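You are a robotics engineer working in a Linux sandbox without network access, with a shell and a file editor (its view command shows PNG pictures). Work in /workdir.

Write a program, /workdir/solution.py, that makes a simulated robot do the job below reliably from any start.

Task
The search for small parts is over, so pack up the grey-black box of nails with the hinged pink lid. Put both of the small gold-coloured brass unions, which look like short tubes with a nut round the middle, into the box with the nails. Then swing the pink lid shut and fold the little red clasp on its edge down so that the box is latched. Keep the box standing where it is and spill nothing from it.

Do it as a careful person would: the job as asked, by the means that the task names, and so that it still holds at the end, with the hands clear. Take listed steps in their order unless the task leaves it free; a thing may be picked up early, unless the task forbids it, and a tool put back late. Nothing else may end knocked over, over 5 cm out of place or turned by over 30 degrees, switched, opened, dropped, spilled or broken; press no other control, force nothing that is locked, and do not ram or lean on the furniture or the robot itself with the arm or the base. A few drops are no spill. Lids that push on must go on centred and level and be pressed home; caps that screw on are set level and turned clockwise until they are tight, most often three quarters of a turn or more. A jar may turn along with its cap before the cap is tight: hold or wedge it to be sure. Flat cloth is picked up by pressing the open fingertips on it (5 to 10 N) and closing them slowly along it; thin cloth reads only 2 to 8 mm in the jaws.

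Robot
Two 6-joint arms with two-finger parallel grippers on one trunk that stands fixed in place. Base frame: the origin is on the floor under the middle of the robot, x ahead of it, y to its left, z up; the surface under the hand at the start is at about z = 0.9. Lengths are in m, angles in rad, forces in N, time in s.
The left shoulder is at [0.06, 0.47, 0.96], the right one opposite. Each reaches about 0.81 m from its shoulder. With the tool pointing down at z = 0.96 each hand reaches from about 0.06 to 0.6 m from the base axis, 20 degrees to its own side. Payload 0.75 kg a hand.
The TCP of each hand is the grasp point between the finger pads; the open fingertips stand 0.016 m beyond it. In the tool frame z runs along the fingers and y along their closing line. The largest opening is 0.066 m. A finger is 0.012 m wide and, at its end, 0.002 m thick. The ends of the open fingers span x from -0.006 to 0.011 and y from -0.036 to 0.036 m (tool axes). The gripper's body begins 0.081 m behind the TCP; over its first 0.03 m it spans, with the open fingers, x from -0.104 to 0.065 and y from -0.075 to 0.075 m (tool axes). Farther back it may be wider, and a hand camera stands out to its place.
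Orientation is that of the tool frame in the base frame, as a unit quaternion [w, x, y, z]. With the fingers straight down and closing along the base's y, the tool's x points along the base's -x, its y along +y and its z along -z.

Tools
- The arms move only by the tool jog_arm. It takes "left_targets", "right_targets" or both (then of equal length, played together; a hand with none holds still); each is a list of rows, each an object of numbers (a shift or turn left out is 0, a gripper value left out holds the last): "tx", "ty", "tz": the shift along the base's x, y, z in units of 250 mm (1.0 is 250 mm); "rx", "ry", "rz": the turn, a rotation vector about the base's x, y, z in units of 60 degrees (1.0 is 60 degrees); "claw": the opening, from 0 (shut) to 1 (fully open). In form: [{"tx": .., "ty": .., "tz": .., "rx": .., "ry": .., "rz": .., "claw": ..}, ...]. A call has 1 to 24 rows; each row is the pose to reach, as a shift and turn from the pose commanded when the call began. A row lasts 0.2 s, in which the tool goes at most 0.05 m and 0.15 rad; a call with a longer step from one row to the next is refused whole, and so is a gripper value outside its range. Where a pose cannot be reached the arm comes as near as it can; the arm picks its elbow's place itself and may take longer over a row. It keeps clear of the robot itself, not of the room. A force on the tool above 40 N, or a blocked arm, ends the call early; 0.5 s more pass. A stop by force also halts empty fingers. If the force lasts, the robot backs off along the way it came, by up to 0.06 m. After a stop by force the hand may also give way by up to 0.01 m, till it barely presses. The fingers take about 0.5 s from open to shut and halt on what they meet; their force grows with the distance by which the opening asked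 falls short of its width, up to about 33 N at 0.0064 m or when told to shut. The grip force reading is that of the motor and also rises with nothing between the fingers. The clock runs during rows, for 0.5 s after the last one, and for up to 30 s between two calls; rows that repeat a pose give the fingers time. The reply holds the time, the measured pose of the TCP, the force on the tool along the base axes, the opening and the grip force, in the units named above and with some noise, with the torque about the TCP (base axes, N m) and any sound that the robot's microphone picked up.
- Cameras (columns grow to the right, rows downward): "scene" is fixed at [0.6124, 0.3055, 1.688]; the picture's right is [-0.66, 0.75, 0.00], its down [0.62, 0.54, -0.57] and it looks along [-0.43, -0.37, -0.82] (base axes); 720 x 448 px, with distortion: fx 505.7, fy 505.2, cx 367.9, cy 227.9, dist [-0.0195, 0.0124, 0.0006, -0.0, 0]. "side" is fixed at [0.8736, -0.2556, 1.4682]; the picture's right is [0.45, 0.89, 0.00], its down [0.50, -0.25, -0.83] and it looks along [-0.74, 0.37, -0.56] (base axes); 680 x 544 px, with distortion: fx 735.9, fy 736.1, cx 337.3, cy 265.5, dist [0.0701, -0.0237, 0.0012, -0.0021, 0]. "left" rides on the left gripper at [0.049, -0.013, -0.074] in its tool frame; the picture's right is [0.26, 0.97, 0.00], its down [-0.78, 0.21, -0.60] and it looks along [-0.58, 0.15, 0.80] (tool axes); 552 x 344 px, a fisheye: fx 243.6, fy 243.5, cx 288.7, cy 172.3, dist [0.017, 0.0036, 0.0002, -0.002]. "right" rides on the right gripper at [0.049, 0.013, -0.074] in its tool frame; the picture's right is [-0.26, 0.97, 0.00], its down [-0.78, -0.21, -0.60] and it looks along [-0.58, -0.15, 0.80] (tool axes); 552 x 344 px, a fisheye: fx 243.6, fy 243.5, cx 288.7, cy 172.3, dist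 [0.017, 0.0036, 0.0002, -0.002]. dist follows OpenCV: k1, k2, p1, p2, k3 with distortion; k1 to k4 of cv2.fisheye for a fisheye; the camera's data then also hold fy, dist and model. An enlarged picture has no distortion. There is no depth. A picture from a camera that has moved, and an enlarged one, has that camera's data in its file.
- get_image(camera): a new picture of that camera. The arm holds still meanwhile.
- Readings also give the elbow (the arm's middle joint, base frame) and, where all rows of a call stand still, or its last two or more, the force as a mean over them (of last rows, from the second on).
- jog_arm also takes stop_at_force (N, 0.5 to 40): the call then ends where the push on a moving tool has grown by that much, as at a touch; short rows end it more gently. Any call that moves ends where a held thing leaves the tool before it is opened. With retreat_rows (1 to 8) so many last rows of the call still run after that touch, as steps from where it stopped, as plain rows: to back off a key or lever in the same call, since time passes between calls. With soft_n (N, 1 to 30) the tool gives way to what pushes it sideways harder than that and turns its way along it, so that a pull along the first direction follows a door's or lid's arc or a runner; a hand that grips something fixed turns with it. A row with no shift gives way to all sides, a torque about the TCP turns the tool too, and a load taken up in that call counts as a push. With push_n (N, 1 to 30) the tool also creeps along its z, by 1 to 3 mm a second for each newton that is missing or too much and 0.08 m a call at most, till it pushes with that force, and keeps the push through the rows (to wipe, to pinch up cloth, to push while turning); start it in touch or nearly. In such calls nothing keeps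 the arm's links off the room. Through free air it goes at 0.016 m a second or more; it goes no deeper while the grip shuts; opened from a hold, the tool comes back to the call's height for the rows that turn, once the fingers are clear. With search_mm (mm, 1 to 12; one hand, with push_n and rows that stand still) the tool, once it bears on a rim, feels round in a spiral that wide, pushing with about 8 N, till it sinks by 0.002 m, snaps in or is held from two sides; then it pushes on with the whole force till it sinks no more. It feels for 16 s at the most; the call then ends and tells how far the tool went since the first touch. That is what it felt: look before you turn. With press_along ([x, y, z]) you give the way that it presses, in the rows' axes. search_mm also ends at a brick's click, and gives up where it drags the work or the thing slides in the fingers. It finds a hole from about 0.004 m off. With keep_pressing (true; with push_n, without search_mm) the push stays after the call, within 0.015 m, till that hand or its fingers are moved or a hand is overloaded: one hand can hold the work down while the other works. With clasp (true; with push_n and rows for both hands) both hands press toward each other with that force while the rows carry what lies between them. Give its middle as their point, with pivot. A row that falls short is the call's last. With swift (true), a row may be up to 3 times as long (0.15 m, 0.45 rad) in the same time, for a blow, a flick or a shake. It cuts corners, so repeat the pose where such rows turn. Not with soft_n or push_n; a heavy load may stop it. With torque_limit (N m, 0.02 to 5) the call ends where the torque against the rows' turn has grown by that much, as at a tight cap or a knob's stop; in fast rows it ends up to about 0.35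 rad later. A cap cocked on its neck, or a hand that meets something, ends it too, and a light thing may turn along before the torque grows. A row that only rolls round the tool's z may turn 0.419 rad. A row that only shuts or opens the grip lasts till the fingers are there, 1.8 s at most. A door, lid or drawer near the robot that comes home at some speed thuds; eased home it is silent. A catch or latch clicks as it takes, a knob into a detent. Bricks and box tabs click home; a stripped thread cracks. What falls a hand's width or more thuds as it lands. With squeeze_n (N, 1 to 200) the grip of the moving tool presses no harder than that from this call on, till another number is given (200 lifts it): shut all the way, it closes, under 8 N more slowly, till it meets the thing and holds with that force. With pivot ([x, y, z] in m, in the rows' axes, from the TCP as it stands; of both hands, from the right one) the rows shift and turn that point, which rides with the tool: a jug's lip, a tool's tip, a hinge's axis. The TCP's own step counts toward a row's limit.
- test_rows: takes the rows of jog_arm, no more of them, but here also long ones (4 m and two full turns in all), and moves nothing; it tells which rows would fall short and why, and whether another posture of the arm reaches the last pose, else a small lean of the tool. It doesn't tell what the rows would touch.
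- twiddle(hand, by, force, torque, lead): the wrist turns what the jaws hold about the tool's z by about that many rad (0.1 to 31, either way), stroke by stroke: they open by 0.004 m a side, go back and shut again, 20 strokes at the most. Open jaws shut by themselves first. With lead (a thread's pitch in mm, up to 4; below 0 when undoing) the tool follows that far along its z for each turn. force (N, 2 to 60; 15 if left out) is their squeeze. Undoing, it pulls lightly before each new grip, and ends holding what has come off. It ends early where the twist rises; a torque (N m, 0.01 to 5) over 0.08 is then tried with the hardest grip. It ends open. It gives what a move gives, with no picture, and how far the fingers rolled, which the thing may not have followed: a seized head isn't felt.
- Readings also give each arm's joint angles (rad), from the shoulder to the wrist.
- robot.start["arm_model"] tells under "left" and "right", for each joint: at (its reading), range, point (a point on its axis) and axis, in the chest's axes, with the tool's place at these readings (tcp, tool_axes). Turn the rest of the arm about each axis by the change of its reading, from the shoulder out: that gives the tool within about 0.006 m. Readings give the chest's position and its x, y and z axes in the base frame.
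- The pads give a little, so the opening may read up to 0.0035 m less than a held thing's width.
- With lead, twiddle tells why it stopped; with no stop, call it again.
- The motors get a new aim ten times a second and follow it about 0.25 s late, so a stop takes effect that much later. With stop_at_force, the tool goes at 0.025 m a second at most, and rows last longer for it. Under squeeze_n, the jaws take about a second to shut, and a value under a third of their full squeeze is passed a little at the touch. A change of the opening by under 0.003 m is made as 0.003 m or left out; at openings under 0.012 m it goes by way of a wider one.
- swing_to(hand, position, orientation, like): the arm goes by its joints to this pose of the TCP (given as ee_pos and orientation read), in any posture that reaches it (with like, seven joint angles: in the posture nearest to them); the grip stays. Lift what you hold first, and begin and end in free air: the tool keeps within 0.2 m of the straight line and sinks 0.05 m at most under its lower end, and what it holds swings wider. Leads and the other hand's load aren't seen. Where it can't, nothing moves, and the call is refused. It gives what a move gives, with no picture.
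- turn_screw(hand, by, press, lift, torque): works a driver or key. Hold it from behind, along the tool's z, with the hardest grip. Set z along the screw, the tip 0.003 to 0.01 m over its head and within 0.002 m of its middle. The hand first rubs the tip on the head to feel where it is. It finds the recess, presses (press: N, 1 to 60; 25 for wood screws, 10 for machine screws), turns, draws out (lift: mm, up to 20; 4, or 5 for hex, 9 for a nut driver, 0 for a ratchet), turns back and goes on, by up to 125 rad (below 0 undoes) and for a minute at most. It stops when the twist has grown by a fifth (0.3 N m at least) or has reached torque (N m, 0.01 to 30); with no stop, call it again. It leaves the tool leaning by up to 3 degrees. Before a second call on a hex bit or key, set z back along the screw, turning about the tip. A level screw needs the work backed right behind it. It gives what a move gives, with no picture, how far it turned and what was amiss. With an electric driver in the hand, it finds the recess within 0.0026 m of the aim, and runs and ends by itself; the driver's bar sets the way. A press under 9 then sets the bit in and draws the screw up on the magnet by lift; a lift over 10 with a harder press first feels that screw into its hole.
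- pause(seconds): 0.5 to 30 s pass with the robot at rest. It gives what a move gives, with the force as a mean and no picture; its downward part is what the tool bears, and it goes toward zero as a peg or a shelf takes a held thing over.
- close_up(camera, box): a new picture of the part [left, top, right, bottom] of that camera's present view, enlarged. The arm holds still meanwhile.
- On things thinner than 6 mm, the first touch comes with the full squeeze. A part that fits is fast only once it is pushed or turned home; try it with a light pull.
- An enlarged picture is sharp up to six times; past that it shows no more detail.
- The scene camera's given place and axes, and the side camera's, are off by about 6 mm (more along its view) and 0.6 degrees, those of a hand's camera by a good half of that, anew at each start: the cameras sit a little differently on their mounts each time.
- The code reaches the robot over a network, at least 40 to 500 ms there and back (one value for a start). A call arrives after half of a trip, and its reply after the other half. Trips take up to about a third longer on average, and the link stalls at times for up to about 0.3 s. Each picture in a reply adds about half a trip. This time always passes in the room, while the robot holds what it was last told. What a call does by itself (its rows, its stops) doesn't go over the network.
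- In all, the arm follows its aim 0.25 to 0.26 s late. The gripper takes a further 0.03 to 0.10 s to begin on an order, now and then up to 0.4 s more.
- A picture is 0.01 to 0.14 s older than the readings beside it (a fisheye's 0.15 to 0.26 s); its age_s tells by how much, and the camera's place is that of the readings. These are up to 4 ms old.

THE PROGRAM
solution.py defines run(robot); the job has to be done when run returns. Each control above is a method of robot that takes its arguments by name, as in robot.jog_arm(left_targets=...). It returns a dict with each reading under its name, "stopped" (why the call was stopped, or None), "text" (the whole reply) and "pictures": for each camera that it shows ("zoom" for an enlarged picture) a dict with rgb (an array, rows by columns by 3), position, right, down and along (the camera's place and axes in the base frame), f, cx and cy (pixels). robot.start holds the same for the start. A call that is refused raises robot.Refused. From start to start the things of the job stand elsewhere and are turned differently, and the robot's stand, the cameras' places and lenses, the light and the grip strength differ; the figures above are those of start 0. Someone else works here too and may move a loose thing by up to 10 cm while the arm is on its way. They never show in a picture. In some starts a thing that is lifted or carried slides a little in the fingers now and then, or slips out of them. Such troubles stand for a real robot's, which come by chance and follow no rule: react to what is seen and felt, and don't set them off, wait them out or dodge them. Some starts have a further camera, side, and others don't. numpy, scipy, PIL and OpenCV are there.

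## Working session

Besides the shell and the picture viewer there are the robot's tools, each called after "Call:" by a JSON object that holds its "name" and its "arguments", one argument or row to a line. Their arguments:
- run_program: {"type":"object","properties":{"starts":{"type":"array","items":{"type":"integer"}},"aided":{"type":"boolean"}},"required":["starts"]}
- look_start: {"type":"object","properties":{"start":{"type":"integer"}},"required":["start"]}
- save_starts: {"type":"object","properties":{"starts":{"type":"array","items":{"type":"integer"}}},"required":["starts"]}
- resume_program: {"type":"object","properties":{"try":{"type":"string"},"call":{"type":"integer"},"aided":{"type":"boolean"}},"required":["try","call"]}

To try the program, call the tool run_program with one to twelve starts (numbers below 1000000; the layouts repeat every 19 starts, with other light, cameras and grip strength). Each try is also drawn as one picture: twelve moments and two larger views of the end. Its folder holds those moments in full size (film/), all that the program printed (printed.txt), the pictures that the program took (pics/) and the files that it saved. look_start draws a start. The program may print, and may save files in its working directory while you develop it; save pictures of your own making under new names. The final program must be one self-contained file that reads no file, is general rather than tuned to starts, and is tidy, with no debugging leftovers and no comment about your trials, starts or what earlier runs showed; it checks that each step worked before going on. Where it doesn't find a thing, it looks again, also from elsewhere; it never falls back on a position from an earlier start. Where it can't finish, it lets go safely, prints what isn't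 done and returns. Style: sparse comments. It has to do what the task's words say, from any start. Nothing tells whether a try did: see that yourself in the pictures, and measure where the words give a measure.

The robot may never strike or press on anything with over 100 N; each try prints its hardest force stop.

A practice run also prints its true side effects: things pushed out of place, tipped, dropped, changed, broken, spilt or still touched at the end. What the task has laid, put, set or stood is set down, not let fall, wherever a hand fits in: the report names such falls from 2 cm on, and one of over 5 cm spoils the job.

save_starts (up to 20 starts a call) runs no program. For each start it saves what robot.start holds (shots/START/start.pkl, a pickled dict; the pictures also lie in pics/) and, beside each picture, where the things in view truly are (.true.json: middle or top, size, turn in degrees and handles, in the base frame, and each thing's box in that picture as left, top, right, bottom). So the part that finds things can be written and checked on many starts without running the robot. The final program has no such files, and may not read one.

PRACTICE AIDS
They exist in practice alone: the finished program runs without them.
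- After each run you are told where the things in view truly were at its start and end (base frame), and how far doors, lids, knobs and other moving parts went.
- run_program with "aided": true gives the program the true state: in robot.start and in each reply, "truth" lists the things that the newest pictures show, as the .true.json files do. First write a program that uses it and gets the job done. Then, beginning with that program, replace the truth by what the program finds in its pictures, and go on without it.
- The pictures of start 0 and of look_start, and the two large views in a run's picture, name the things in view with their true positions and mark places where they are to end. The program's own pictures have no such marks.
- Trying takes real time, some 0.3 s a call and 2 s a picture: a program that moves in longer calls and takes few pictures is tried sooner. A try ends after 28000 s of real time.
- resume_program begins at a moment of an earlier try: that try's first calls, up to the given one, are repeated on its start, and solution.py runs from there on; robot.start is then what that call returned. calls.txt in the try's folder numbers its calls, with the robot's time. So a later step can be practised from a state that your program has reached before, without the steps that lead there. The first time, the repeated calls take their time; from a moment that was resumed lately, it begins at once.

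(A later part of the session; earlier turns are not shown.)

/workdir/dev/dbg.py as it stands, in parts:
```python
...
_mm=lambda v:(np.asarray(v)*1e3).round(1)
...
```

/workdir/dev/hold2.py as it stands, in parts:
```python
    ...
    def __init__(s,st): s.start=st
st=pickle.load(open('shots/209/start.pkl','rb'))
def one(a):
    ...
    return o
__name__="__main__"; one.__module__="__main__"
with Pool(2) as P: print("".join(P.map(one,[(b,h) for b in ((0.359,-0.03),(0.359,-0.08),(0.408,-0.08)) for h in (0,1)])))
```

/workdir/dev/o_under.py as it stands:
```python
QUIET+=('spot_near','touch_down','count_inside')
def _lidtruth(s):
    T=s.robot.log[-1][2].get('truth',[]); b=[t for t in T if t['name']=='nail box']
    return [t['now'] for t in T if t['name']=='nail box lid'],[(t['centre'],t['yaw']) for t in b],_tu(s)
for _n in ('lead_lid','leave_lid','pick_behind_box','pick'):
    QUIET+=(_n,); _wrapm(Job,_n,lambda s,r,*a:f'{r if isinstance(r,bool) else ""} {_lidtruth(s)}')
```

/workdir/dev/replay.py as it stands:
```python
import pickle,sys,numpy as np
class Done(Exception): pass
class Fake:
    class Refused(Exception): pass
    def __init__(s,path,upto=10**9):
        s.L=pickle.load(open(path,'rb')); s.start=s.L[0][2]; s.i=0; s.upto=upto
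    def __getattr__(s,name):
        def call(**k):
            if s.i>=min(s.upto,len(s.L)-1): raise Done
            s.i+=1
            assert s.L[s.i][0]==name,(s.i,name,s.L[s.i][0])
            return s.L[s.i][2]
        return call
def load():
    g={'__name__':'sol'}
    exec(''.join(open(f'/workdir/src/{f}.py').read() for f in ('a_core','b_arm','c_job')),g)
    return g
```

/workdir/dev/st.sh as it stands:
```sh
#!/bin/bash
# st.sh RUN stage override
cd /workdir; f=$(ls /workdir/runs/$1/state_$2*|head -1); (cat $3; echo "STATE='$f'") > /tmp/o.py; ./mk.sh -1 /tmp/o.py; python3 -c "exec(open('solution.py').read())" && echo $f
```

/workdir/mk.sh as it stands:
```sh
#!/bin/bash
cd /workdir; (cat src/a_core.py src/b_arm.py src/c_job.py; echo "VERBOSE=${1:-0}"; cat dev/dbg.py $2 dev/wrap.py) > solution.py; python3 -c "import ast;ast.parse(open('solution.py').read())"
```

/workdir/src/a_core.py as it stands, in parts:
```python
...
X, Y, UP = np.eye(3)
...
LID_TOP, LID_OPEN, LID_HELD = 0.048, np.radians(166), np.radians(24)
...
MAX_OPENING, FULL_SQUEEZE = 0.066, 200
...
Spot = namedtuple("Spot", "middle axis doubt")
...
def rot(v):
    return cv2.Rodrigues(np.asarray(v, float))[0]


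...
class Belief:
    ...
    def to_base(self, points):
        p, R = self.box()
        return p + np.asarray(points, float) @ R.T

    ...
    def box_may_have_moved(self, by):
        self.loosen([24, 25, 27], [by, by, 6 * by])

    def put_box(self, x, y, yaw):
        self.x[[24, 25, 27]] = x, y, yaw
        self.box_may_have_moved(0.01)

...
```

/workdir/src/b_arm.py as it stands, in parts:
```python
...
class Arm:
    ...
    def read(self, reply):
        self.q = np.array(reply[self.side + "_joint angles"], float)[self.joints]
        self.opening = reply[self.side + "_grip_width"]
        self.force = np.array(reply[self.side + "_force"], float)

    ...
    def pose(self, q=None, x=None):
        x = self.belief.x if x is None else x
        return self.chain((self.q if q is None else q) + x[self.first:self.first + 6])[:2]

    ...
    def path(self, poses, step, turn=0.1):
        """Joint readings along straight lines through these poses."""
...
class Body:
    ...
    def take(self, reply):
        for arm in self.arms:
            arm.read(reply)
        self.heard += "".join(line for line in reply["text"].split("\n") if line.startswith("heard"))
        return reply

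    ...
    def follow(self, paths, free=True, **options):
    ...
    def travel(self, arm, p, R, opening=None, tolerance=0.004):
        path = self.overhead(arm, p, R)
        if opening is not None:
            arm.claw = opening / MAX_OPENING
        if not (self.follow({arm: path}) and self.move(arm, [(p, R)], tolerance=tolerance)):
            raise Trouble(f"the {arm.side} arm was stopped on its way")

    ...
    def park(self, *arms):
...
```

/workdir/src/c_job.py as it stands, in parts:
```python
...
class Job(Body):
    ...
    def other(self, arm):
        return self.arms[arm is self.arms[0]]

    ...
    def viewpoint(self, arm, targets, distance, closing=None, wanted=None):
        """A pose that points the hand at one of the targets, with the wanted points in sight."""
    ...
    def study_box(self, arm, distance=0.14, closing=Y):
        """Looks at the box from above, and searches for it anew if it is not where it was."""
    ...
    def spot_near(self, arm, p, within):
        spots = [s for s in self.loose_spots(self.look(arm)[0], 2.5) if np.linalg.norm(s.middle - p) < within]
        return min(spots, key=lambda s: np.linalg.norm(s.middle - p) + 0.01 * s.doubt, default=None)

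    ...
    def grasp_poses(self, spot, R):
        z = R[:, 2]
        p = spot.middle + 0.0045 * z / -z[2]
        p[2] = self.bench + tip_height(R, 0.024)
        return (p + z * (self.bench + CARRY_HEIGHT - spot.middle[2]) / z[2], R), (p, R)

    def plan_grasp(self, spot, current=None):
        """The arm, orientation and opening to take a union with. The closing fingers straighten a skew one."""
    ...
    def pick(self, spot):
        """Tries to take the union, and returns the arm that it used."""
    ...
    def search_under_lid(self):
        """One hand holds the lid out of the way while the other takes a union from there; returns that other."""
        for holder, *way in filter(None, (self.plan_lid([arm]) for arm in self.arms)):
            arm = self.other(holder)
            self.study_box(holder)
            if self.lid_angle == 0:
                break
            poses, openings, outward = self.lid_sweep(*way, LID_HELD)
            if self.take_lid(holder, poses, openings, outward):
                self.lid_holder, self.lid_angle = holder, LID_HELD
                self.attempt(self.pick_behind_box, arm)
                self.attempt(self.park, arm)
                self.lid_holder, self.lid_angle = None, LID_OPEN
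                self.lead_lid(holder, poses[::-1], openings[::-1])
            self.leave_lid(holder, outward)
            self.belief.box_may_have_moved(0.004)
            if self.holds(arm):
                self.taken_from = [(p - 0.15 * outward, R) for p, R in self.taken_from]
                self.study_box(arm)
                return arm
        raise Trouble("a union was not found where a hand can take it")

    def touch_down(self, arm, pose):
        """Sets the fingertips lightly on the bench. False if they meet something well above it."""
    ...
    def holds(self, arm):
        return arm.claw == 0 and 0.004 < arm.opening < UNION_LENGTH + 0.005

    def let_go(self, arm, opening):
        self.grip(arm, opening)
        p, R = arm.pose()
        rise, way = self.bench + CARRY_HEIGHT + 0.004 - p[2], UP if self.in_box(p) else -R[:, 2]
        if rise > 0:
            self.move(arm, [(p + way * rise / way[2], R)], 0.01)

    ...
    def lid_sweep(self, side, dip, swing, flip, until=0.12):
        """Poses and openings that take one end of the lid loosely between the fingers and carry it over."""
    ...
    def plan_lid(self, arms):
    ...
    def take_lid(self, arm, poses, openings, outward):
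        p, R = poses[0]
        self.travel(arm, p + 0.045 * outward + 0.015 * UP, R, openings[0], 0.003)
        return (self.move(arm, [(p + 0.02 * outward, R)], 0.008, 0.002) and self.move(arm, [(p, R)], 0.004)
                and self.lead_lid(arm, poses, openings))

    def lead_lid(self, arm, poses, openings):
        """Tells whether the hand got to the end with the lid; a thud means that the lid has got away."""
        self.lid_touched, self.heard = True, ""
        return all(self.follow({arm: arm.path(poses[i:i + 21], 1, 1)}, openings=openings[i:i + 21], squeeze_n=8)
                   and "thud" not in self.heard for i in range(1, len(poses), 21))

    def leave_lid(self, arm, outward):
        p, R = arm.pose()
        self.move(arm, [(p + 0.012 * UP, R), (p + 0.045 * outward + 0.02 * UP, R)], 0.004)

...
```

Call:
{"name": "run_program", "arguments": {
  "starts": [1022],
  "aided": true
}}

```text
start 1022: the program ran to its end; ended at 408 s after 201 calls; force stops 0; side effects: none; picture: runs/070_start1022/film.png
truly, at the start (base frame, m): brass union middle [0.487, 0.133, 0.906], turned -164.0 degrees; nail box middle [0.359, -0.03, 0.917], turned -90.0 degrees; brass union middle [0.506, -0.137, 0.906], turned 111.0 degrees; nail box lid middle [0.454, -0.03, 0.935], turned to 166.0 degrees (shut 0.0, open 166.0); nail box clasp middle [0.507, -0.03, 0.953], turned to 60.0 degrees (shut 0.0, open 60.0); rusty nail middle [0.339, 0.034, 0.914], turned -65.0 degrees; rusty nail middle [0.343, 0.025, 0.917], turned -128.0 degrees; rusty nail middle [0.359, 0.033, 0.916], turned 45.0 degrees; rusty nail middle [0.338, 0.03, 0.909], turned -124.0 degrees; rusty nail middle [0.328, 0.032, 0.906], turned -88.0 degrees; rusty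 nail middle [0.352, 0.03, 0.913], turned 120.0 degrees; rusty nail middle [0.349, 0.029, 0.91], turned 67.0 degrees; rusty nail middle [0.339, 0.03, 0.906], turned 93.0 degrees; rusty nail middle [0.366, 0.027, 0.913], turned -77.0 degrees; rusty nail middle [0.348, 0.027, 0.906], turned -85.0 degrees; rusty nail middle [0.358, 0.029, 0.909], turned -106.0 degrees
truly, at the end (base frame, m): brass union middle [0.34, -0.07, 0.914], turned 175.0 degrees; nail box middle [0.369, -0.039, 0.917], turned -96.0 degrees; nail box lid middle [0.37, -0.04, 0.946], turned to -0.0 degrees (shut 0.0, open 166.0); nail box clasp middle [0.323, -0.035, 0.933], turned to -0.0 degrees (shut 0.0, open 60.0); vice jaw middle [0.235, -0.65, 0.97], slid to 0.0 (shut 0.0, open 0.08); vice screw bar middle [0.16, -0.65, 0.946], turned to 0.0 degrees (shut 0.0, open 200.0); rusty nail middle [0.361, -0.104, 0.912], turned 110.0 degrees; rusty nail middle [0.378, -0.106, 0.912], turned 92.0 degrees; rusty nail middle [0.347, -0.102, 0.909], turned -127.0 degrees; rusty nail middle [0.346, -0.1, 0.906], turned 85.0 degrees; rusty nail middle [0.337, -0.1, 0.906], turned -92.0 degrees; rusty nail middle [0.389, -0.109, 0.912], turned -127.0 degrees; rusty nail middle [0.369, -0.101, 0.912], turned -74.0 degrees; rusty nail middle [0.366, -0.101, 0.906], turned 88.0 degrees; rusty nail middle [0.365, -0.1, 0.909], turned -112.0 degrees; rusty nail middle [0.361, -0.095, 0.909], turned 66.0 degrees
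truly, parts that move: nail box lid turns from 0 (shut) to 166 (open) degrees: 166 at the start, -0 to 166 on the way, -0 at the end; nail box clasp turns from 0 (shut) to 60 (open) degrees: 60 at the start, -0 to 60 on the way, -0 at the end; vice jaw slides from 0 (shut) to 80 (open) mm: 0 at the start, 0 to 0 on the way, 0 at the end; vice screw bar turns from 0 (shut) to 200 (open) degrees: 0 at the start, 0 to 0 on the way, 0 at the end; counting scale tare button slides from 0 (shut) to 2 (open) mm: -0 at the start, -0 to -0 on the way, -0 at the end; middle right small parts cabinet drawer slides from 0 (shut) to 125 (open) mm: 0 at the start, 0 to 0 on the way, 0 at the end; bottom right small parts cabinet drawer slides from 0 (shut) to 125 (open) mm: 0 at the start, 0 to 0 on the way, 0 at the end; middle third small parts cabinet drawer slides from 0 (shut) to 125 (open) mm: 0 at the start, 0 to 0 on the way, 0 at the end
[22] spot_near [ 501.9 -139.7  907.4] 111 doubt 0.52
[25] spot_near [ 481.4 -118.3  907.4] 113 doubt 0.21
[25] pick  ([166.0], [([0.359, -0.03, 0.917], -90.0)], [([128, 163, 6], 16), ([108, -63, 6], 113)])
[29] count_inside []
[35] spot_near [483.5 132.4 907.9] 17 doubt 0.11
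[38] spot_near [480.8 127.7 907.9] 17 doubt 0.00
[43] touch_down True l err [-1.7  0.2 -7.2] F [ 4.8 -6.3 13.9] tilt 15
[45] pick  ([166.0], [([0.359, -0.03, 0.917], -90.0)], [([119, 157, 51], 16)])
   slid [-3.9  0.   1. ]
[61] let_go l w0.0128 at [-23.7 -38.   15.8] tilt 15 [([-18, -35, 21], 174)] -> [([-26, -34, 14], 178)]
[64] count_inside [array([-25.6, -29.3,  18. ])]
[70] spot_near none
[74] spot_near none
[100] spot_near none
[123] lead_lid True ([33.3], [([0.359, -0.033, 0.917], -91.0)], [([-27, -33, 14], 177)])
[126] spot_near [453.1 -83.4 908.2] 114 doubt 0.10
[129] spot_near [455.3 -86.  908.2] 115 doubt 0.07
[133] touch_down True r err [-1.1 -0.4 -2.1] F [11.4  5.1 14. ] tilt 30
[136] pick  ([33.8], [([0.359, -0.033, 0.917], -91.0)], [([-27, -33, 14], 178), ([112, -79, 58], 114)])
[136] pick_behind_box  ([33.8], [([0.359, -0.033, 0.917], -91.0)], [([-27, -33, 14], 178), ([112, -79, 58], 114)])
[140] lead_lid True ([166.0], [([0.367, -0.038, 0.917], -95.0)], [([-29, -31, 14], 175), ([-82, -363, 218], 179)])
[141] leave_lid  ([166.0], [([0.367, -0.038, 0.917], -95.0)], [([-29, -31, 14], 175), ([-82, -363, 218], 179)])
   N 143 [-17,-3,13] t6>10 dy-6 [-19,3,10] t12>26 dy10 [-5,-3,12] t4>13 dy3
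   LOOK FAILED r False [(40, 87, 5.3)] box [353.5 -28.8 902.3] 0.2
[158] let_go r w0.0128 at [-23.7 -69.4  17.3] tilt 0 [([-29, -31, 14], 175), ([-27, -67, 22], 8)] -> [([-29, -31, 14], 175), ([-29, -69, 17], 0)]
[161] count_inside [array([-25.2, -71.6,  18. ]), array([-26. , -35.8,  18. ])]
   N 172 [15,59,16] t1>7 dy-5
[172] lead_lid True ([16.1], [([0.366, -0.041, 0.917], -96.0)], [([-29, -30, 14], 175), ([-30, -68, 17], 179)])
   >> 173 ['heard: thud']
   N 180 [-9,-2,9] t3>16 dy6
   >> 193 ['heard: click']
[200] clasp_angle 0
Both unions are in the box, and the box is shut and latched.
```

```bash
cd /workdir; python3 - <<'E'
import pickle,numpy as np
L=pickle.load(open('runs/070_start1022/log.pkl','rb'))
for i in list(range(116,125))+list(range(136,146))+list(range(168,178)):
    n,k,r=L[i]; T=r.get('truth',[])
    print(i,n,len(k.get('left_targets',[])),len(k.get('right_targets',[])),r['time'],r['left_ee_pos'],r['left_force'],r['left_grip_width'],r['left_finger_force'],[t['now'] for t in T if t['name']=='nail box lid'],[(t['centre'],t['yaw']) for t in T if t['name']=='nail box'])
E
ls runs/070_start1022/pics | grep png | tr '\n' ' '; ls runs/070_start1022/film
```

```text
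116 jog_arm 5 0 217.9 [0.4559, 0.1075, 0.9628] [-12.5, 8.0, 0.6] 0.0516 0.1 [166.0] [([0.359, -0.031, 0.917], -90.0)]
117 jog_arm 2 0 219.0 [0.4582, 0.1068, 0.9635] [-15.5, 6.3, -0.9] 0.0516 0.0 [166.0] [([0.359, -0.031, 0.917], -90.0)]
118 jog_arm 5 0 220.6 [0.4605, 0.0829, 0.9484] [-13.4, 9.8, -0.1] 0.0516 0.0 [166.0] [([0.359, -0.031, 0.917], -90.0)]
119 jog_arm 2 0 221.7 [0.4605, 0.0815, 0.949] [13.3, -7.2, -4.4] 0.0516 0.1 [166.0] [([0.359, -0.031, 0.917], -90.0)]
120 jog_arm 2 0 222.7 [0.4593, 0.0814, 0.9512] [16.7, -10.2, -2.8] 0.0516 0.0 [166.0] [([0.359, -0.031, 0.917], -90.0)]
121 jog_arm 7 0 224.7 [0.4567, 0.0614, 0.9493] [-12.9, 10.3, 0.4] 0.0516 0.2 [166.0] [([0.359, -0.031, 0.917], -90.0)]
122 jog_arm 22 0 229.8 [0.3912, 0.0697, 1.0231] [15.7, -10.4, 1.7] 0.0339 0.1 [75.3] [([0.359, -0.033, 0.917], -91.0)]
123 jog_arm 9 0 232.2 [0.3634, 0.0645, 0.9949] [13.0, -9.7, -0.2] 0.0447 0.4 [33.3] [([0.359, -0.033, 0.917], -91.0)]
124 jog_arm 0 15 236.8 [0.3625, 0.0646, 0.9952] [10.9, -7.0, -1.9] 0.0447 0.0 [33.0] [([0.359, -0.033, 0.917], -91.0)]
136 jog_arm 0 3 254.5 [0.3616, 0.0647, 0.9973] [4.3, -4.1, -1.2] 0.0447 0.6 [33.8] [([0.359, -0.033, 0.917], -91.0)]
137 jog_arm 0 22 260.9 [0.3613, 0.0644, 0.998] [2.7, -3.7, -1.9] 0.0447 0.1 [34.1] [([0.359, -0.033, 0.917], -91.0)]
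138 jog_arm 0 1 261.7 [0.3613, 0.0644, 0.9981] [3.7, -3.2, -1.9] 0.0447 0.1 [34.2] [([0.359, -0.033, 0.917], -91.0)]
139 jog_arm 22 0 266.8 [0.4474, 0.0654, 0.9949] [-12.6, 7.0, -1.1] 0.0441 0.1 [113.1] [([0.367, -0.038, 0.917], -95.0)]
140 jog_arm 9 0 269.2 [0.4582, 0.0623, 0.9475] [-4.6, 2.7, 3.3] 0.051 0.1 [166.0] [([0.367, -0.038, 0.917], -95.0)]
141 jog_arm 17 0 273.3 [0.4579, 0.106, 0.9697] [17.1, -9.5, -2.2] 0.051 0.0 [166.0] [([0.367, -0.038, 0.917], -95.0)]
142 jog_arm 20 0 277.9 [0.2873, 0.3941, 1.1289] [9.9, -2.2, 3.7] 0.051 0.0 [166.0] [([0.367, -0.038, 0.917], -95.0)]
143 jog_arm 0 16 282.6 [0.2867, 0.3947, 1.1285] [8.3, -2.1, 3.0] 0.051 0.1 [166.0] [([0.367, -0.038, 0.917], -95.0)]
144 jog_arm 0 2 283.6 [0.2866, 0.3947, 1.1285] [7.9, -2.4, 3.1] 0.051 0.1 [166.0] [([0.367, -0.038, 0.917], -95.0)]
000_left.png 000_right.png 000_scene.png 000_side.png 002_scene.png 003_side.png 007_left.png 011_left.png 016_right.png 021_right.png 023_scene.png 024_side.png 028_right.png 032_right.png 037_right.png 040_scene.png 041_side.png 045_left.png 049_left.png 068_left.png 071_left.png 082_left.png 084_scene.png 085_side.png 088_right.png 093_left.png 097_left.png 100_left.png 105_right.png 108_right.png 112_right.png 115_right.png 120_left.png 123_left.png 127_left.png 131_right.png 135_right.png 140_left.png 154_right.png 157_right.png 176_right.png 179_right.png 183_right.png 193_right.png 198_left.png 213_left.png 217_right.png 237_right.png 00_0s.png
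01_21s.png
02_42s.png
03_64s.png
04_81s.png
05_106s.png
06_137s.png
07_178s.png
08_225s.png
09_267s.png
10_336s.png
11_408s.pngTraceback (most recent call last):
  File "<stdin>", line 5, in <module>
KeyError: 'time'
```

View /workdir/runs/070_start1022/film.png

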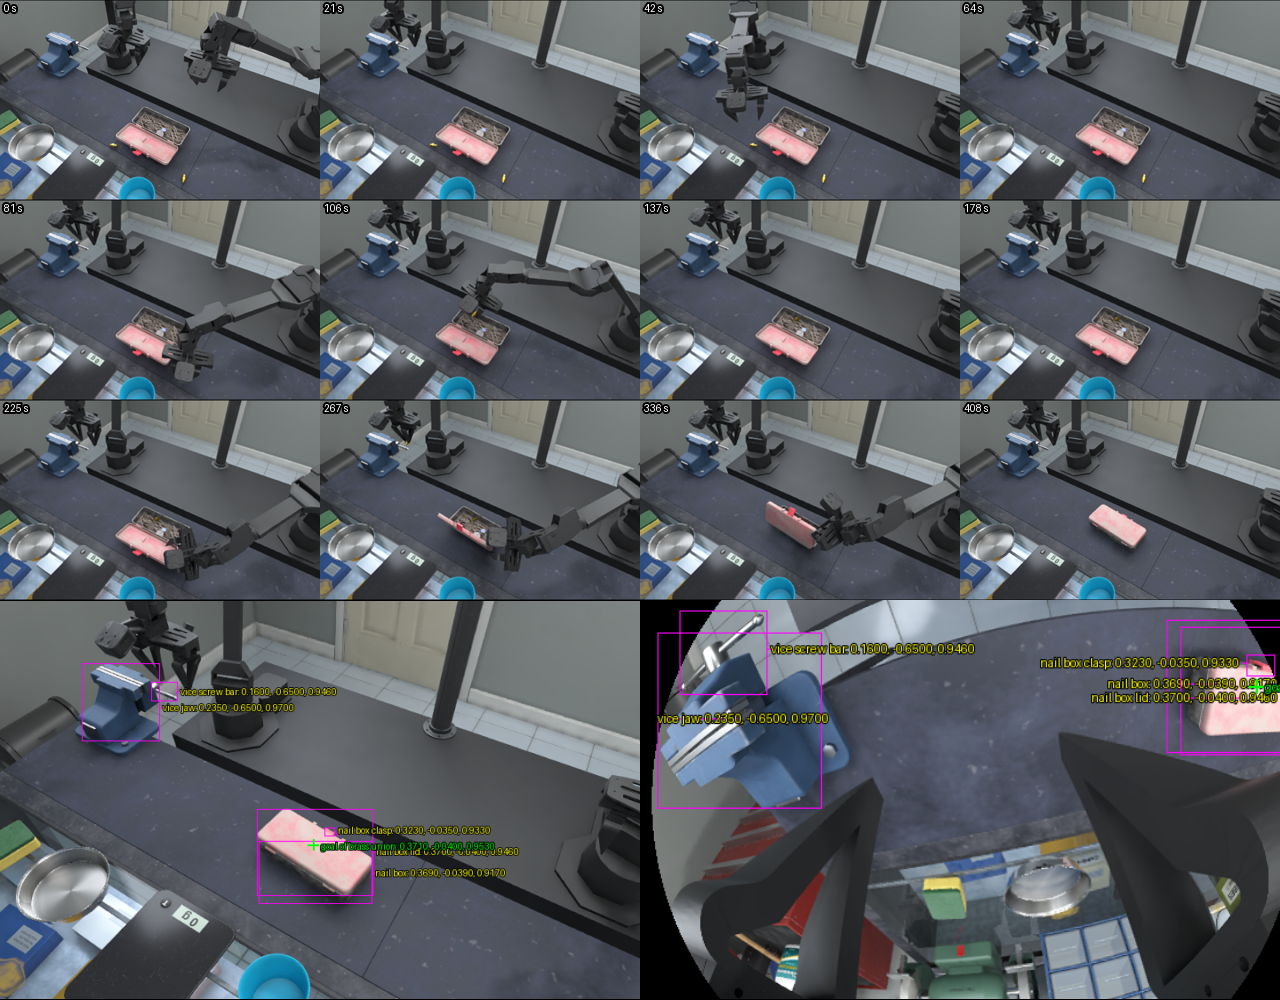

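```bash
cd /workdir; ls runs/070_start1022/*.pkl; cat > dev/o_rev.py <<'E'
def _lt(s):
    T=s.robot.log[-1][2].get('truth',[]); b=[t for t in T if t['name']=='nail box']
    return [t['now'] for t in T if t['name']=='nail box lid'],[(t['centre'][:2],t['yaw']) for t in b]
def stage(job):
    for holder in job.arms:
        job.study_box(holder)
        way=job.plan_lid([holder])[1:]
        poses,openings,outward=job.lid_sweep(*way,LID_HELD)
        print('start',_lt(job)); job.take_lid(holder,poses,openings,outward); print('held',_lt(job))
        P,O=poses[::-1],openings[::-1]
        for i in range(1,len(P),3):
            job.follow({holder:holder.path(P[i:i+3],1,1)},openings=O[i:i+3],squeeze_n=8)
            k=min(i+2,len(P)-1)
            print(round(24.9+5.9*k),_lt(job),_mm(holder.pose()[0]-P[k][0]),holder.opening)
        job.leave_lid(holder,outward); job.belief.box_may_have_moved(0.006)
    job.park(*job.arms)
E
dev/st.sh 070_start1022 shut dev/o_rev.py
```

```text
runs/070_start1022/log.pkl
runs/070_start1022/state_latch_178.pkl
runs/070_start1022/state_shut_lid_161.pkl
/workdir/runs/070_start1022/state_shut_lid_161.pkl
```

Call:
{"name": "resume_program", "arguments": {
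  "try": "070_start1022",
  "call": 161,
  "aided": true
}}

```text
start 1022: the program ran to its end; ended at 409 s after 44 calls; force stops 0; side effects: none; picture: runs/071_start1022/film.png
truly, at the start (base frame, m): brass union middle [0.487, 0.133, 0.906], turned -164.0 degrees; nail box middle [0.359, -0.03, 0.917], turned -90.0 degrees; brass union middle [0.506, -0.137, 0.906], turned 111.0 degrees; nail box lid middle [0.454, -0.03, 0.935], turned to 166.0 degrees (shut 0.0, open 166.0); nail box clasp middle [0.507, -0.03, 0.953], turned to 60.0 degrees (shut 0.0, open 60.0); rusty nail middle [0.339, 0.034, 0.914], turned -65.0 degrees; rusty nail middle [0.343, 0.025, 0.917], turned -128.0 degrees; rusty nail middle [0.359, 0.033, 0.916], turned 45.0 degrees; rusty nail middle [0.338, 0.03, 0.909], turned -124.0 degrees; rusty nail middle [0.328, 0.032, 0.906], turned -88.0 degrees; rusty nail middle [0.352, 0.03, 0.913], turned 120.0 degrees; rusty nail middle [0.349, 0.029, 0.91], turned 67.0 degrees; rusty nail middle [0.339, 0.03, 0.906], turned 93.0 degrees; rusty nail middle [0.366, 0.027, 0.913], turned -77.0 degrees; rusty nail middle [0.348, 0.027, 0.906], turned -85.0 degrees; rusty nail middle [0.358, 0.029, 0.909], turned -106.0 degrees
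truly, at the end (base frame, m): brass union middle [0.338, -0.071, 0.914], turned 176.0 degrees; nail box middle [0.367, -0.041, 0.917], turned -95.0 degrees; brass union middle [0.338, -0.11, 0.917], turned -1.0 degrees; nail box lid middle [0.462, -0.05, 0.935], turned to 166.0 degrees (shut 0.0, open 166.0); nail box clasp middle [0.515, -0.055, 0.953], turned to 59.9 degrees (shut 0.0, open 60.0); vice jaw middle [0.235, -0.65, 0.97], slid to 0.0 (shut 0.0, open 0.08); vice screw bar middle [0.16, -0.65, 0.946], turned to 0.0 degrees (shut 0.0, open 200.0); rusty nail middle [0.359, -0.105, 0.912], turned 111.0 degrees; rusty nail middle [0.376, -0.107, 0.912], turned 92.0 degrees; rusty nail middle [0.345, -0.103, 0.909], turned -126.0 degrees; rusty nail middle [0.344, -0.102, 0.906], turned 86.0 degrees; rusty nail middle [0.335, -0.102, 0.906], turned -92.0 degrees; rusty nail middle [0.388, -0.11, 0.912], turned -126.0 degrees; rusty nail middle [0.366, -0.102, 0.912], turned -74.0 degrees; rusty nail middle [0.364, -0.102, 0.906], turned 88.0 degrees; rusty nail middle [0.362, -0.101, 0.909], turned -112.0 degrees
truly, parts that move: nail box lid turns from 0 (shut) to 166 (open) degrees: 166 at the start, 31.5 to 166 on the way, 166 at the end; nail box clasp turns from 0 (shut) to 60 (open) degrees: 60 at the start, 59.9 to 60 on the way, 59.9 at the end; vice jaw slides from 0 (shut) to 80 (open) mm: 0 at the start, 0 to 0 on the way, 0 at the end; vice screw bar turns from 0 (shut) to 200 (open) degrees: 0 at the start, 0 to 0 on the way, 0 at the end; counting scale tare button slides from 0 (shut) to 2 (open) mm: -0 at the start, -0 to -0 on the way, -0 at the end; middle right small parts cabinet drawer slides from 0 (shut) to 125 (open) mm: 0 at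 the start, 0 to 0 on the way, 0 at the end; bench grinder switch turns from -7 (shut) to 7 (open) degrees: -7 at the start, -7 to -7 on the way, -7 at the end; bottom right small parts cabinet drawer slides from 0 (shut) to 125 (open) mm: 0 at the start, 0 to 0 on the way, 0 at the end
start ([166.0], [([0.367, -0.038], -95.0)])
   N 171 [15,59,16] t1>6 dy-5
held ([31.5], [([0.366, -0.041], -96.0)])
43 ([44.8], [([0.367, -0.042], -97.0)]) [-1.9  0.4 -0.7] 0.0362
60 ([57.4], [([0.367, -0.043], -97.0)]) [ 0.6  0.8 -2. ] 0.0322
78 ([63.1], [([0.367, -0.043], -97.0)]) [ 0.3  0.6 -0.2] 0.0322
96 ([69.2], [([0.367, -0.043], -97.0)]) [-0.2 -0.8 -0.3] 0.0322
113 ([81.5], [([0.367, -0.043], -97.0)]) [-0.4  0.3 -1.3] 0.0351
131 ([112.6], [([0.367, -0.043], -97.0)]) [ 1.  -1.5  0.2] 0.0383
149 ([131.3], [([0.367, -0.043], -97.0)]) [ 0.7  1.5 -0.5] 0.0444
167 ([148.0], [([0.367, -0.043], -97.0)]) [-0.3  0.8 -0.9] 0.0473
184 ([165.4], [([0.366, -0.043], -97.0)]) [0.6 1.9 0.2] 0.0505
196 ([166.0], [([0.366, -0.043], -97.0)]) [ 0.1 -0.9  3.1] 0.0502
start ([166.0], [([0.366, -0.043], -97.0)])
held ([35.0], [([0.367, -0.042], -96.0)])
43 ([47.7], [([0.368, -0.041], -95.0)]) [-0.4 -0.9 -2.4] 0.036
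60 ([58.7], [([0.368, -0.041], -95.0)]) [ 0.1 -0.  -1.6] 0.0331
78 ([63.6], [([0.368, -0.041], -95.0)]) [-0.5  0.1 -0.4] 0.0331
96 ([69.7], [([0.368, -0.041], -95.0)]) [ 0.6 -0.  -0.2] 0.0331
113 ([82.0], [([0.368, -0.041], -95.0)]) [-0.2 -0.  -1. ] 0.036
131 ([107.7], [([0.368, -0.041], -95.0)]) [-1.3 -0.6 -2.1] 0.0389
149 ([127.1], [([0.368, -0.041], -95.0)]) [0.9 0.5 0.1] 0.042
167 ([141.5], [([0.368, -0.041], -95.0)]) [ 0.7 -0.8  2.3] 0.0452
184 ([159.5], [([0.367, -0.041], -95.0)]) [-0.   0.6 -1.6] 0.0481
196 ([166.0], [([0.367, -0.041], -95.0)]) [ 0.4 -0.7  0.8] 0.0513
```

```bash
cd /workdir; cat > dev/o_rev.py <<'E'
def _lt(s):
    T=s.robot.log[-1][2].get('truth',[]); b=[t for t in T if t['name']=='nail box']
    return [t['now'] for t in T if t['name']=='nail box lid'],[(t['centre'][:2],t['yaw']) for t in b]
def stage(job):
  for n in (21,3,21):
    for holder in job.arms:
        job.study_box(holder)
        way=job.plan_lid([holder])[1:]
        poses,openings,outward=job.lid_sweep(*way,LID_HELD)
        a=_lt(job); job.take_lid(holder,poses,openings,outward); b=_lt(job)
        for _ in range(3): job.take(job.robot.pause(seconds=8))
        P,O=poses[::-1],openings[::-1]
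        for i in range(1,len(P),n):
            job.follow({holder:holder.path(P[i:i+n],1,1)},openings=O[i:i+n],squeeze_n=8)
        print(n,holder.side,a,b,_lt(job))
        job.leave_lid(holder,outward); job.belief.box_may_have_moved(0.006)
  job.park(*job.arms)
E
dev/st.sh 070_start1022 shut dev/o_rev.py
```

```text
/workdir/runs/070_start1022/state_shut_lid_161.pkl
```

Call:
{"name": "resume_program", "arguments": {
  "try": "070_start1022",
  "call": 161,
  "aided": true
}}

```text
start 1022: the program ran to its end; ended at 731 s after 120 calls; force stops 0; side effects: none; picture: runs/072_start1022/film.png
truly, at the start (base frame, m): brass union middle [0.487, 0.133, 0.906], turned -164.0 degrees; nail box middle [0.359, -0.03, 0.917], turned -90.0 degrees; brass union middle [0.506, -0.137, 0.906], turned 111.0 degrees; nail box lid middle [0.454, -0.03, 0.935], turned to 166.0 degrees (shut 0.0, open 166.0); nail box clasp middle [0.507, -0.03, 0.953], turned to 60.0 degrees (shut 0.0, open 60.0); rusty nail middle [0.339, 0.034, 0.914], turned -65.0 degrees; rusty nail middle [0.343, 0.025, 0.917], turned -128.0 degrees; rusty nail middle [0.359, 0.033, 0.916], turned 45.0 degrees; rusty nail middle [0.338, 0.03, 0.909], turned -124.0 degrees; rusty nail middle [0.328, 0.032, 0.906], turned -88.0 degrees; rusty nail middle [0.352, 0.03, 0.913], turned 120.0 degrees; rusty nail middle [0.349, 0.029, 0.91], turned 67.0 degrees; rusty nail middle [0.339, 0.03, 0.906], turned 93.0 degrees; rusty nail middle [0.366, 0.027, 0.913], turned -77.0 degrees; rusty nail middle [0.348, 0.027, 0.906], turned -85.0 degrees; rusty nail middle [0.358, 0.029, 0.909], turned -106.0 degrees
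truly, at the end (base frame, m): brass union middle [0.351, -0.069, 0.913], turned 173.0 degrees; nail box middle [0.382, -0.04, 0.917], turned -99.0 degrees; brass union middle [0.347, -0.111, 0.917], turned -7.0 degrees; nail box lid middle [0.476, -0.056, 0.935], turned to 166.0 degrees (shut 0.0, open 166.0); nail box clasp middle [0.528, -0.065, 0.953], turned to 59.5 degrees (shut 0.0, open 60.0); vice jaw middle [0.235, -0.65, 0.97], slid to 0.0 (shut 0.0, open 0.08); vice screw bar middle [0.16, -0.65, 0.946], turned to 0.0 degrees (shut 0.0, open 200.0); rusty nail middle [0.37, -0.106, 0.912], turned 106.0 degrees; rusty nail middle [0.386, -0.11, 0.912], turned 90.0 degrees; rusty nail middle [0.355, -0.102, 0.909], turned -132.0 degrees; rusty nail middle [0.355, -0.1, 0.906], turned 82.0 degrees; rusty nail middle [0.398, -0.113, 0.91], turned -128.0 degrees; rusty nail middle [0.346, -0.1, 0.906], turned -95.0 degrees; rusty nail middle [0.377, -0.102, 0.912], turned -78.0 degrees; rusty nail middle [0.375, -0.103, 0.906], turned 83.0 degrees; rusty nail middle [0.373, -0.101, 0.909], turned -117.0 degrees
truly, parts that move: nail box lid turns from 0 (shut) to 166 (open) degrees: 166 at the start, 29.2 to 166 on the way, 166 at the end; nail box clasp turns from 0 (shut) to 60 (open) degrees: 60 at the start, 59.5 to 60 on the way, 59.5 at the end; vice jaw slides from 0 (shut) to 80 (open) mm: 0 at the start, 0 to 0 on the way, 0 at the end; vice screw bar turns from 0 (shut) to 200 (open) degrees: 0 at the start, 0 to 0 on the way, 0 at the end
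   N 170 [15,59,16] t1>6 dy-5
21 left ([166.0], [([0.367, -0.038], -95.0)]) ([32.0], [([0.366, -0.041], -96.0)]) ([166.0], [([0.376, -0.048], -102.0)])
21 right ([166.0], [([0.376, -0.048], -102.0)]) ([32.7], [([0.377, -0.045], -100.0)]) ([166.0], [([0.378, -0.042], -100.0)])
   N 197 [-19,3,10] t12>26 dy13
3 left ([166.0], [([0.378, -0.042], -100.0)]) ([32.2], [([0.379, -0.045], -101.0)]) ([166.0], [([0.379, -0.046], -102.0)])
   N 221 [16,-65,12] t5>18 dy3
   N 222 [-5,-3,12] t4>15 dy3
3 right ([166.0], [([0.379, -0.046], -102.0)]) ([34.0], [([0.38, -0.044], -100.0)]) ([166.0], [([0.382, -0.04], -100.0)])
   N 246 [0,63,16] t4>4 dy-5
21 left ([166.0], [([0.382, -0.04], -100.0)]) ([33.2], [([0.381, -0.042], -101.0)]) ([166.0], [([0.381, -0.043], -101.0)])
21 right ([166.0], [([0.381, -0.043], -101.0)]) ([34.9], [([0.382, -0.041], -99.0)]) ([166.0], [([0.382, -0.041], -99.0)])
```

```bash
cd /workdir; python3 - <<'E'
def sub(f,a,b):
    s=open(f).read(); assert s.count(a)==1,(f,a,s.count(a)); open(f,'w').write(s.replace(a,b))
C='src/c_job.py'
sub(C,'''    def lead_lid(self, arm, poses, openings):''','''    def lead_lid(self, arm, poses, openings, n=21):''')
sub(C,'''        return all(self.follow({arm: arm.path(poses[i:i + 21], 1, 1)}, openings=openings[i:i + 21], squeeze_n=8)
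                   and "thud" not in self.heard for i in range(1, len(poses), 21))''','''        return all(self.follow({arm: arm.path(poses[i:i + n], 1, 1)}, openings=openings[i:i + n], squeeze_n=8)
                   and "thud" not in self.heard for i in range(1, len(poses), n))''')
sub(C,'''self.lead_lid(holder, poses[::-1], openings[::-1])
            self.leave_lid(holder, outward)
            self.belief.box_may_have_moved(0.004)''','''self.lead_lid(holder, poses[::-1], openings[::-1], n=3)
            self.leave_lid(holder, outward)
            self.belief.box_may_have_moved(0.006)''')
E
sed -i 's/lambda s,r,\*a:f/lambda s,r,*a,**k:f/' dev/o_under.py
cat > dev/hold3.py <<'E'
import sys; sys.path.insert(0,'dev')
from replay import *
import json,glob,time
from multiprocessing import Pool
g=load(); globals().update(g)
class R0:
    Refused=Exception
    def __init__(s,st): s.start=st
st=pickle.load(open('shots/209/start.pkl','rb'))
def one(bx):
    job=Job(R0(st)); job.belief.put_box(*bx,0); o=f'{bx}  front y=-.06,0,.06 | right end x=0,.05,.1 | left end | behind y=-.08,.08\n'
    for d in (0.008,0.014,0.02,0.028,0.036):
        pts=[(-0.0446-d,y) for y in (-0.06,0,0.06)]+[(x,s*(0.1025+d)) for s in (-1,1) for x in (0,0.05,0.1)]+[(0.135+d,y) for y in (-0.08,0.08)]
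        o+=f'{d*1e3:2.0f}:'
        for x,y in pts:
            for a in (0,45,90,135):
                sp=Spot(job.belief.to_base([x,y,0.006]),rot(UP*np.radians(a))@X,0); p=job.plan_grasp(sp)
                o+='-' if p is None else str(int(np.degrees(np.arccos(-p[1][2,2]))//10))
            o+=' '
        o+='\n'
    return o
__name__="__main__"; one.__module__="__main__"
with Pool(2) as P: print("".join(P.map(one,((0.359,-0.03),(0.359,-0.08),(0.408,-0.08)))))
E
time python3 dev/hold3.py
```

```text
(0.359, -0.03)  front y=-.06,0,.06 | right end x=0,.05,.1 | left end | behind y=-.08,.08
 8:---- ---- ---- ---- 4-4- 4444 ---- 4-4- 4444 ---- ---- 
14:1111 1111 1111 1111 1111 3434 1111 1112 3434 ---- ---- 
20:1313 1313 1313 1313 1313 2324 1313 1313 2423 ---- ---- 
28:0203 0301 0103 0201 1214 1214 0102 1412 1312 --4- ---- 
36:0201 0203 0302 0201 0201 0202 0102 0102 1212 3331 3-43 
(0.359, -0.08)  front y=-.06,0,.06 | right end x=0,.05,.1 | left end | behind y=-.08,.08
 8:---- ---- ---- ---- 4-4- 4444 ---- 4-4- 4444 ---- ---- 
14:1111 1111 1111 1111 1111 3434 1111 1112 3434 ---- ---- 
20:1313 1313 1313 1313 1313 1414 1313 1313 2423 --4- ---- 
28:0101 0203 0303 0101 1214 1214 0102 1412 2323 0201 ---- 
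36:0201 0201 0203 0201 0201 0202 0102 1212 1212 0010 ---4 
(0.408, -0.08)  front y=-.06,0,.06 | right end x=0,.05,.1 | left end | behind y=-.08,.08
 8:---- ---- ---- ---- 4-4- 4444 ---- 4-4- 4444 ---- ---- 
14:1111 1111 1111 1111 1111 3434 1111 2222 4444 ---- ---- 
20:1313 1313 1313 1313 1313 1414 1313 2423 4444 ---- ---- 
28:0101 0203 1313 0201 1214 1313 1312 2323 3333 ---- ---- 
36:0201 0203 1213 0201 0201 0202 1212 1212 3233 334- ---- 

real	3m16.722s
user	4m57.872s
sys	0m0.303s
```

```bash
cd /workdir; cat dev/o_under.py > dev/o_tuck.py; cat >> dev/o_tuck.py <<'E'
QUIET=tuple(q for q in QUIET if q not in ('spot_near','pick','leave_lid'))
_pack=Job.pack
def _tuck(job):
    if not hasattr(job,'tucked'):
        job.tucked=True; T=job.robot.start['truth']; b=[t for t in T if t['name']=='nail box'][0]['centre']
        side,x,y,a={(359,-30):(1,0.10,0.055,30),(359,-80):(1,0.115,0.07,100),(408,-80):(-1,0.11,-0.04,60)}[min(((359,-30),(359,-80),(408,-80)),key=lambda k:np.hypot(k[0]-b[0]*1e3,k[1]-b[1]*1e3))]
        u=max([t for t in T if 'union' in t['name']],key=lambda t:side*t['centre'][1]); arm=job.arms[side<0]; holder=job.other(arm)
        for _ in range(3):
            if not job.holds(arm):
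                job.travel(arm,*job.viewpoint(arm,[np.array(u['centre'])],0.11),MAX_OPENING,tolerance=None)
                job.pick(job.spot_near(arm,np.array(u['centre']),0.14))
        job.study_box(holder); poses,op,out=job.lid_sweep(*job.plan_lid([holder])[1:],LID_HELD); job.take_lid(holder,poses,op,out)
        job.lid_holder,job.lid_angle=holder,LID_HELD
        sp=Spot(job.belief.to_base([x,y,0.006]),rot(UP*np.radians(a))@X,0); hover,low=job.grasp_poses(sp,job.plan_grasp(sp)[1])
        job.travel(arm,*hover); job.touch_down(arm,low); job.let_go(arm,0.035); job.park(arm)
        job.lid_holder,job.lid_angle=None,LID_OPEN
        job.lead_lid(holder,poses[::-1],op[::-1],n=3); job.leave_lid(holder,out); job.belief.box_may_have_moved(0.006); job.study_box(arm)
        print('=== tucked')
    return _pack(job)
Job.pack=_tuck
def _nails(i,T): pass
E
python3 - <<'E'
import os
s=open('/workdir/mk.sh').read()
print(s)
E
sed -i 's/^def _nails(i,T): pass$//' dev/o_tuck.py; ./mk.sh -1 dev/o_tuck.py
```

```text
#!/bin/bash
cd /workdir; (cat src/a_core.py src/b_arm.py src/c_job.py; echo "VERBOSE=${1:-0}"; cat dev/dbg.py $2 dev/wrap.py) > solution.py; python3 -c "import ast;ast.parse(open('solution.py').read())"
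```

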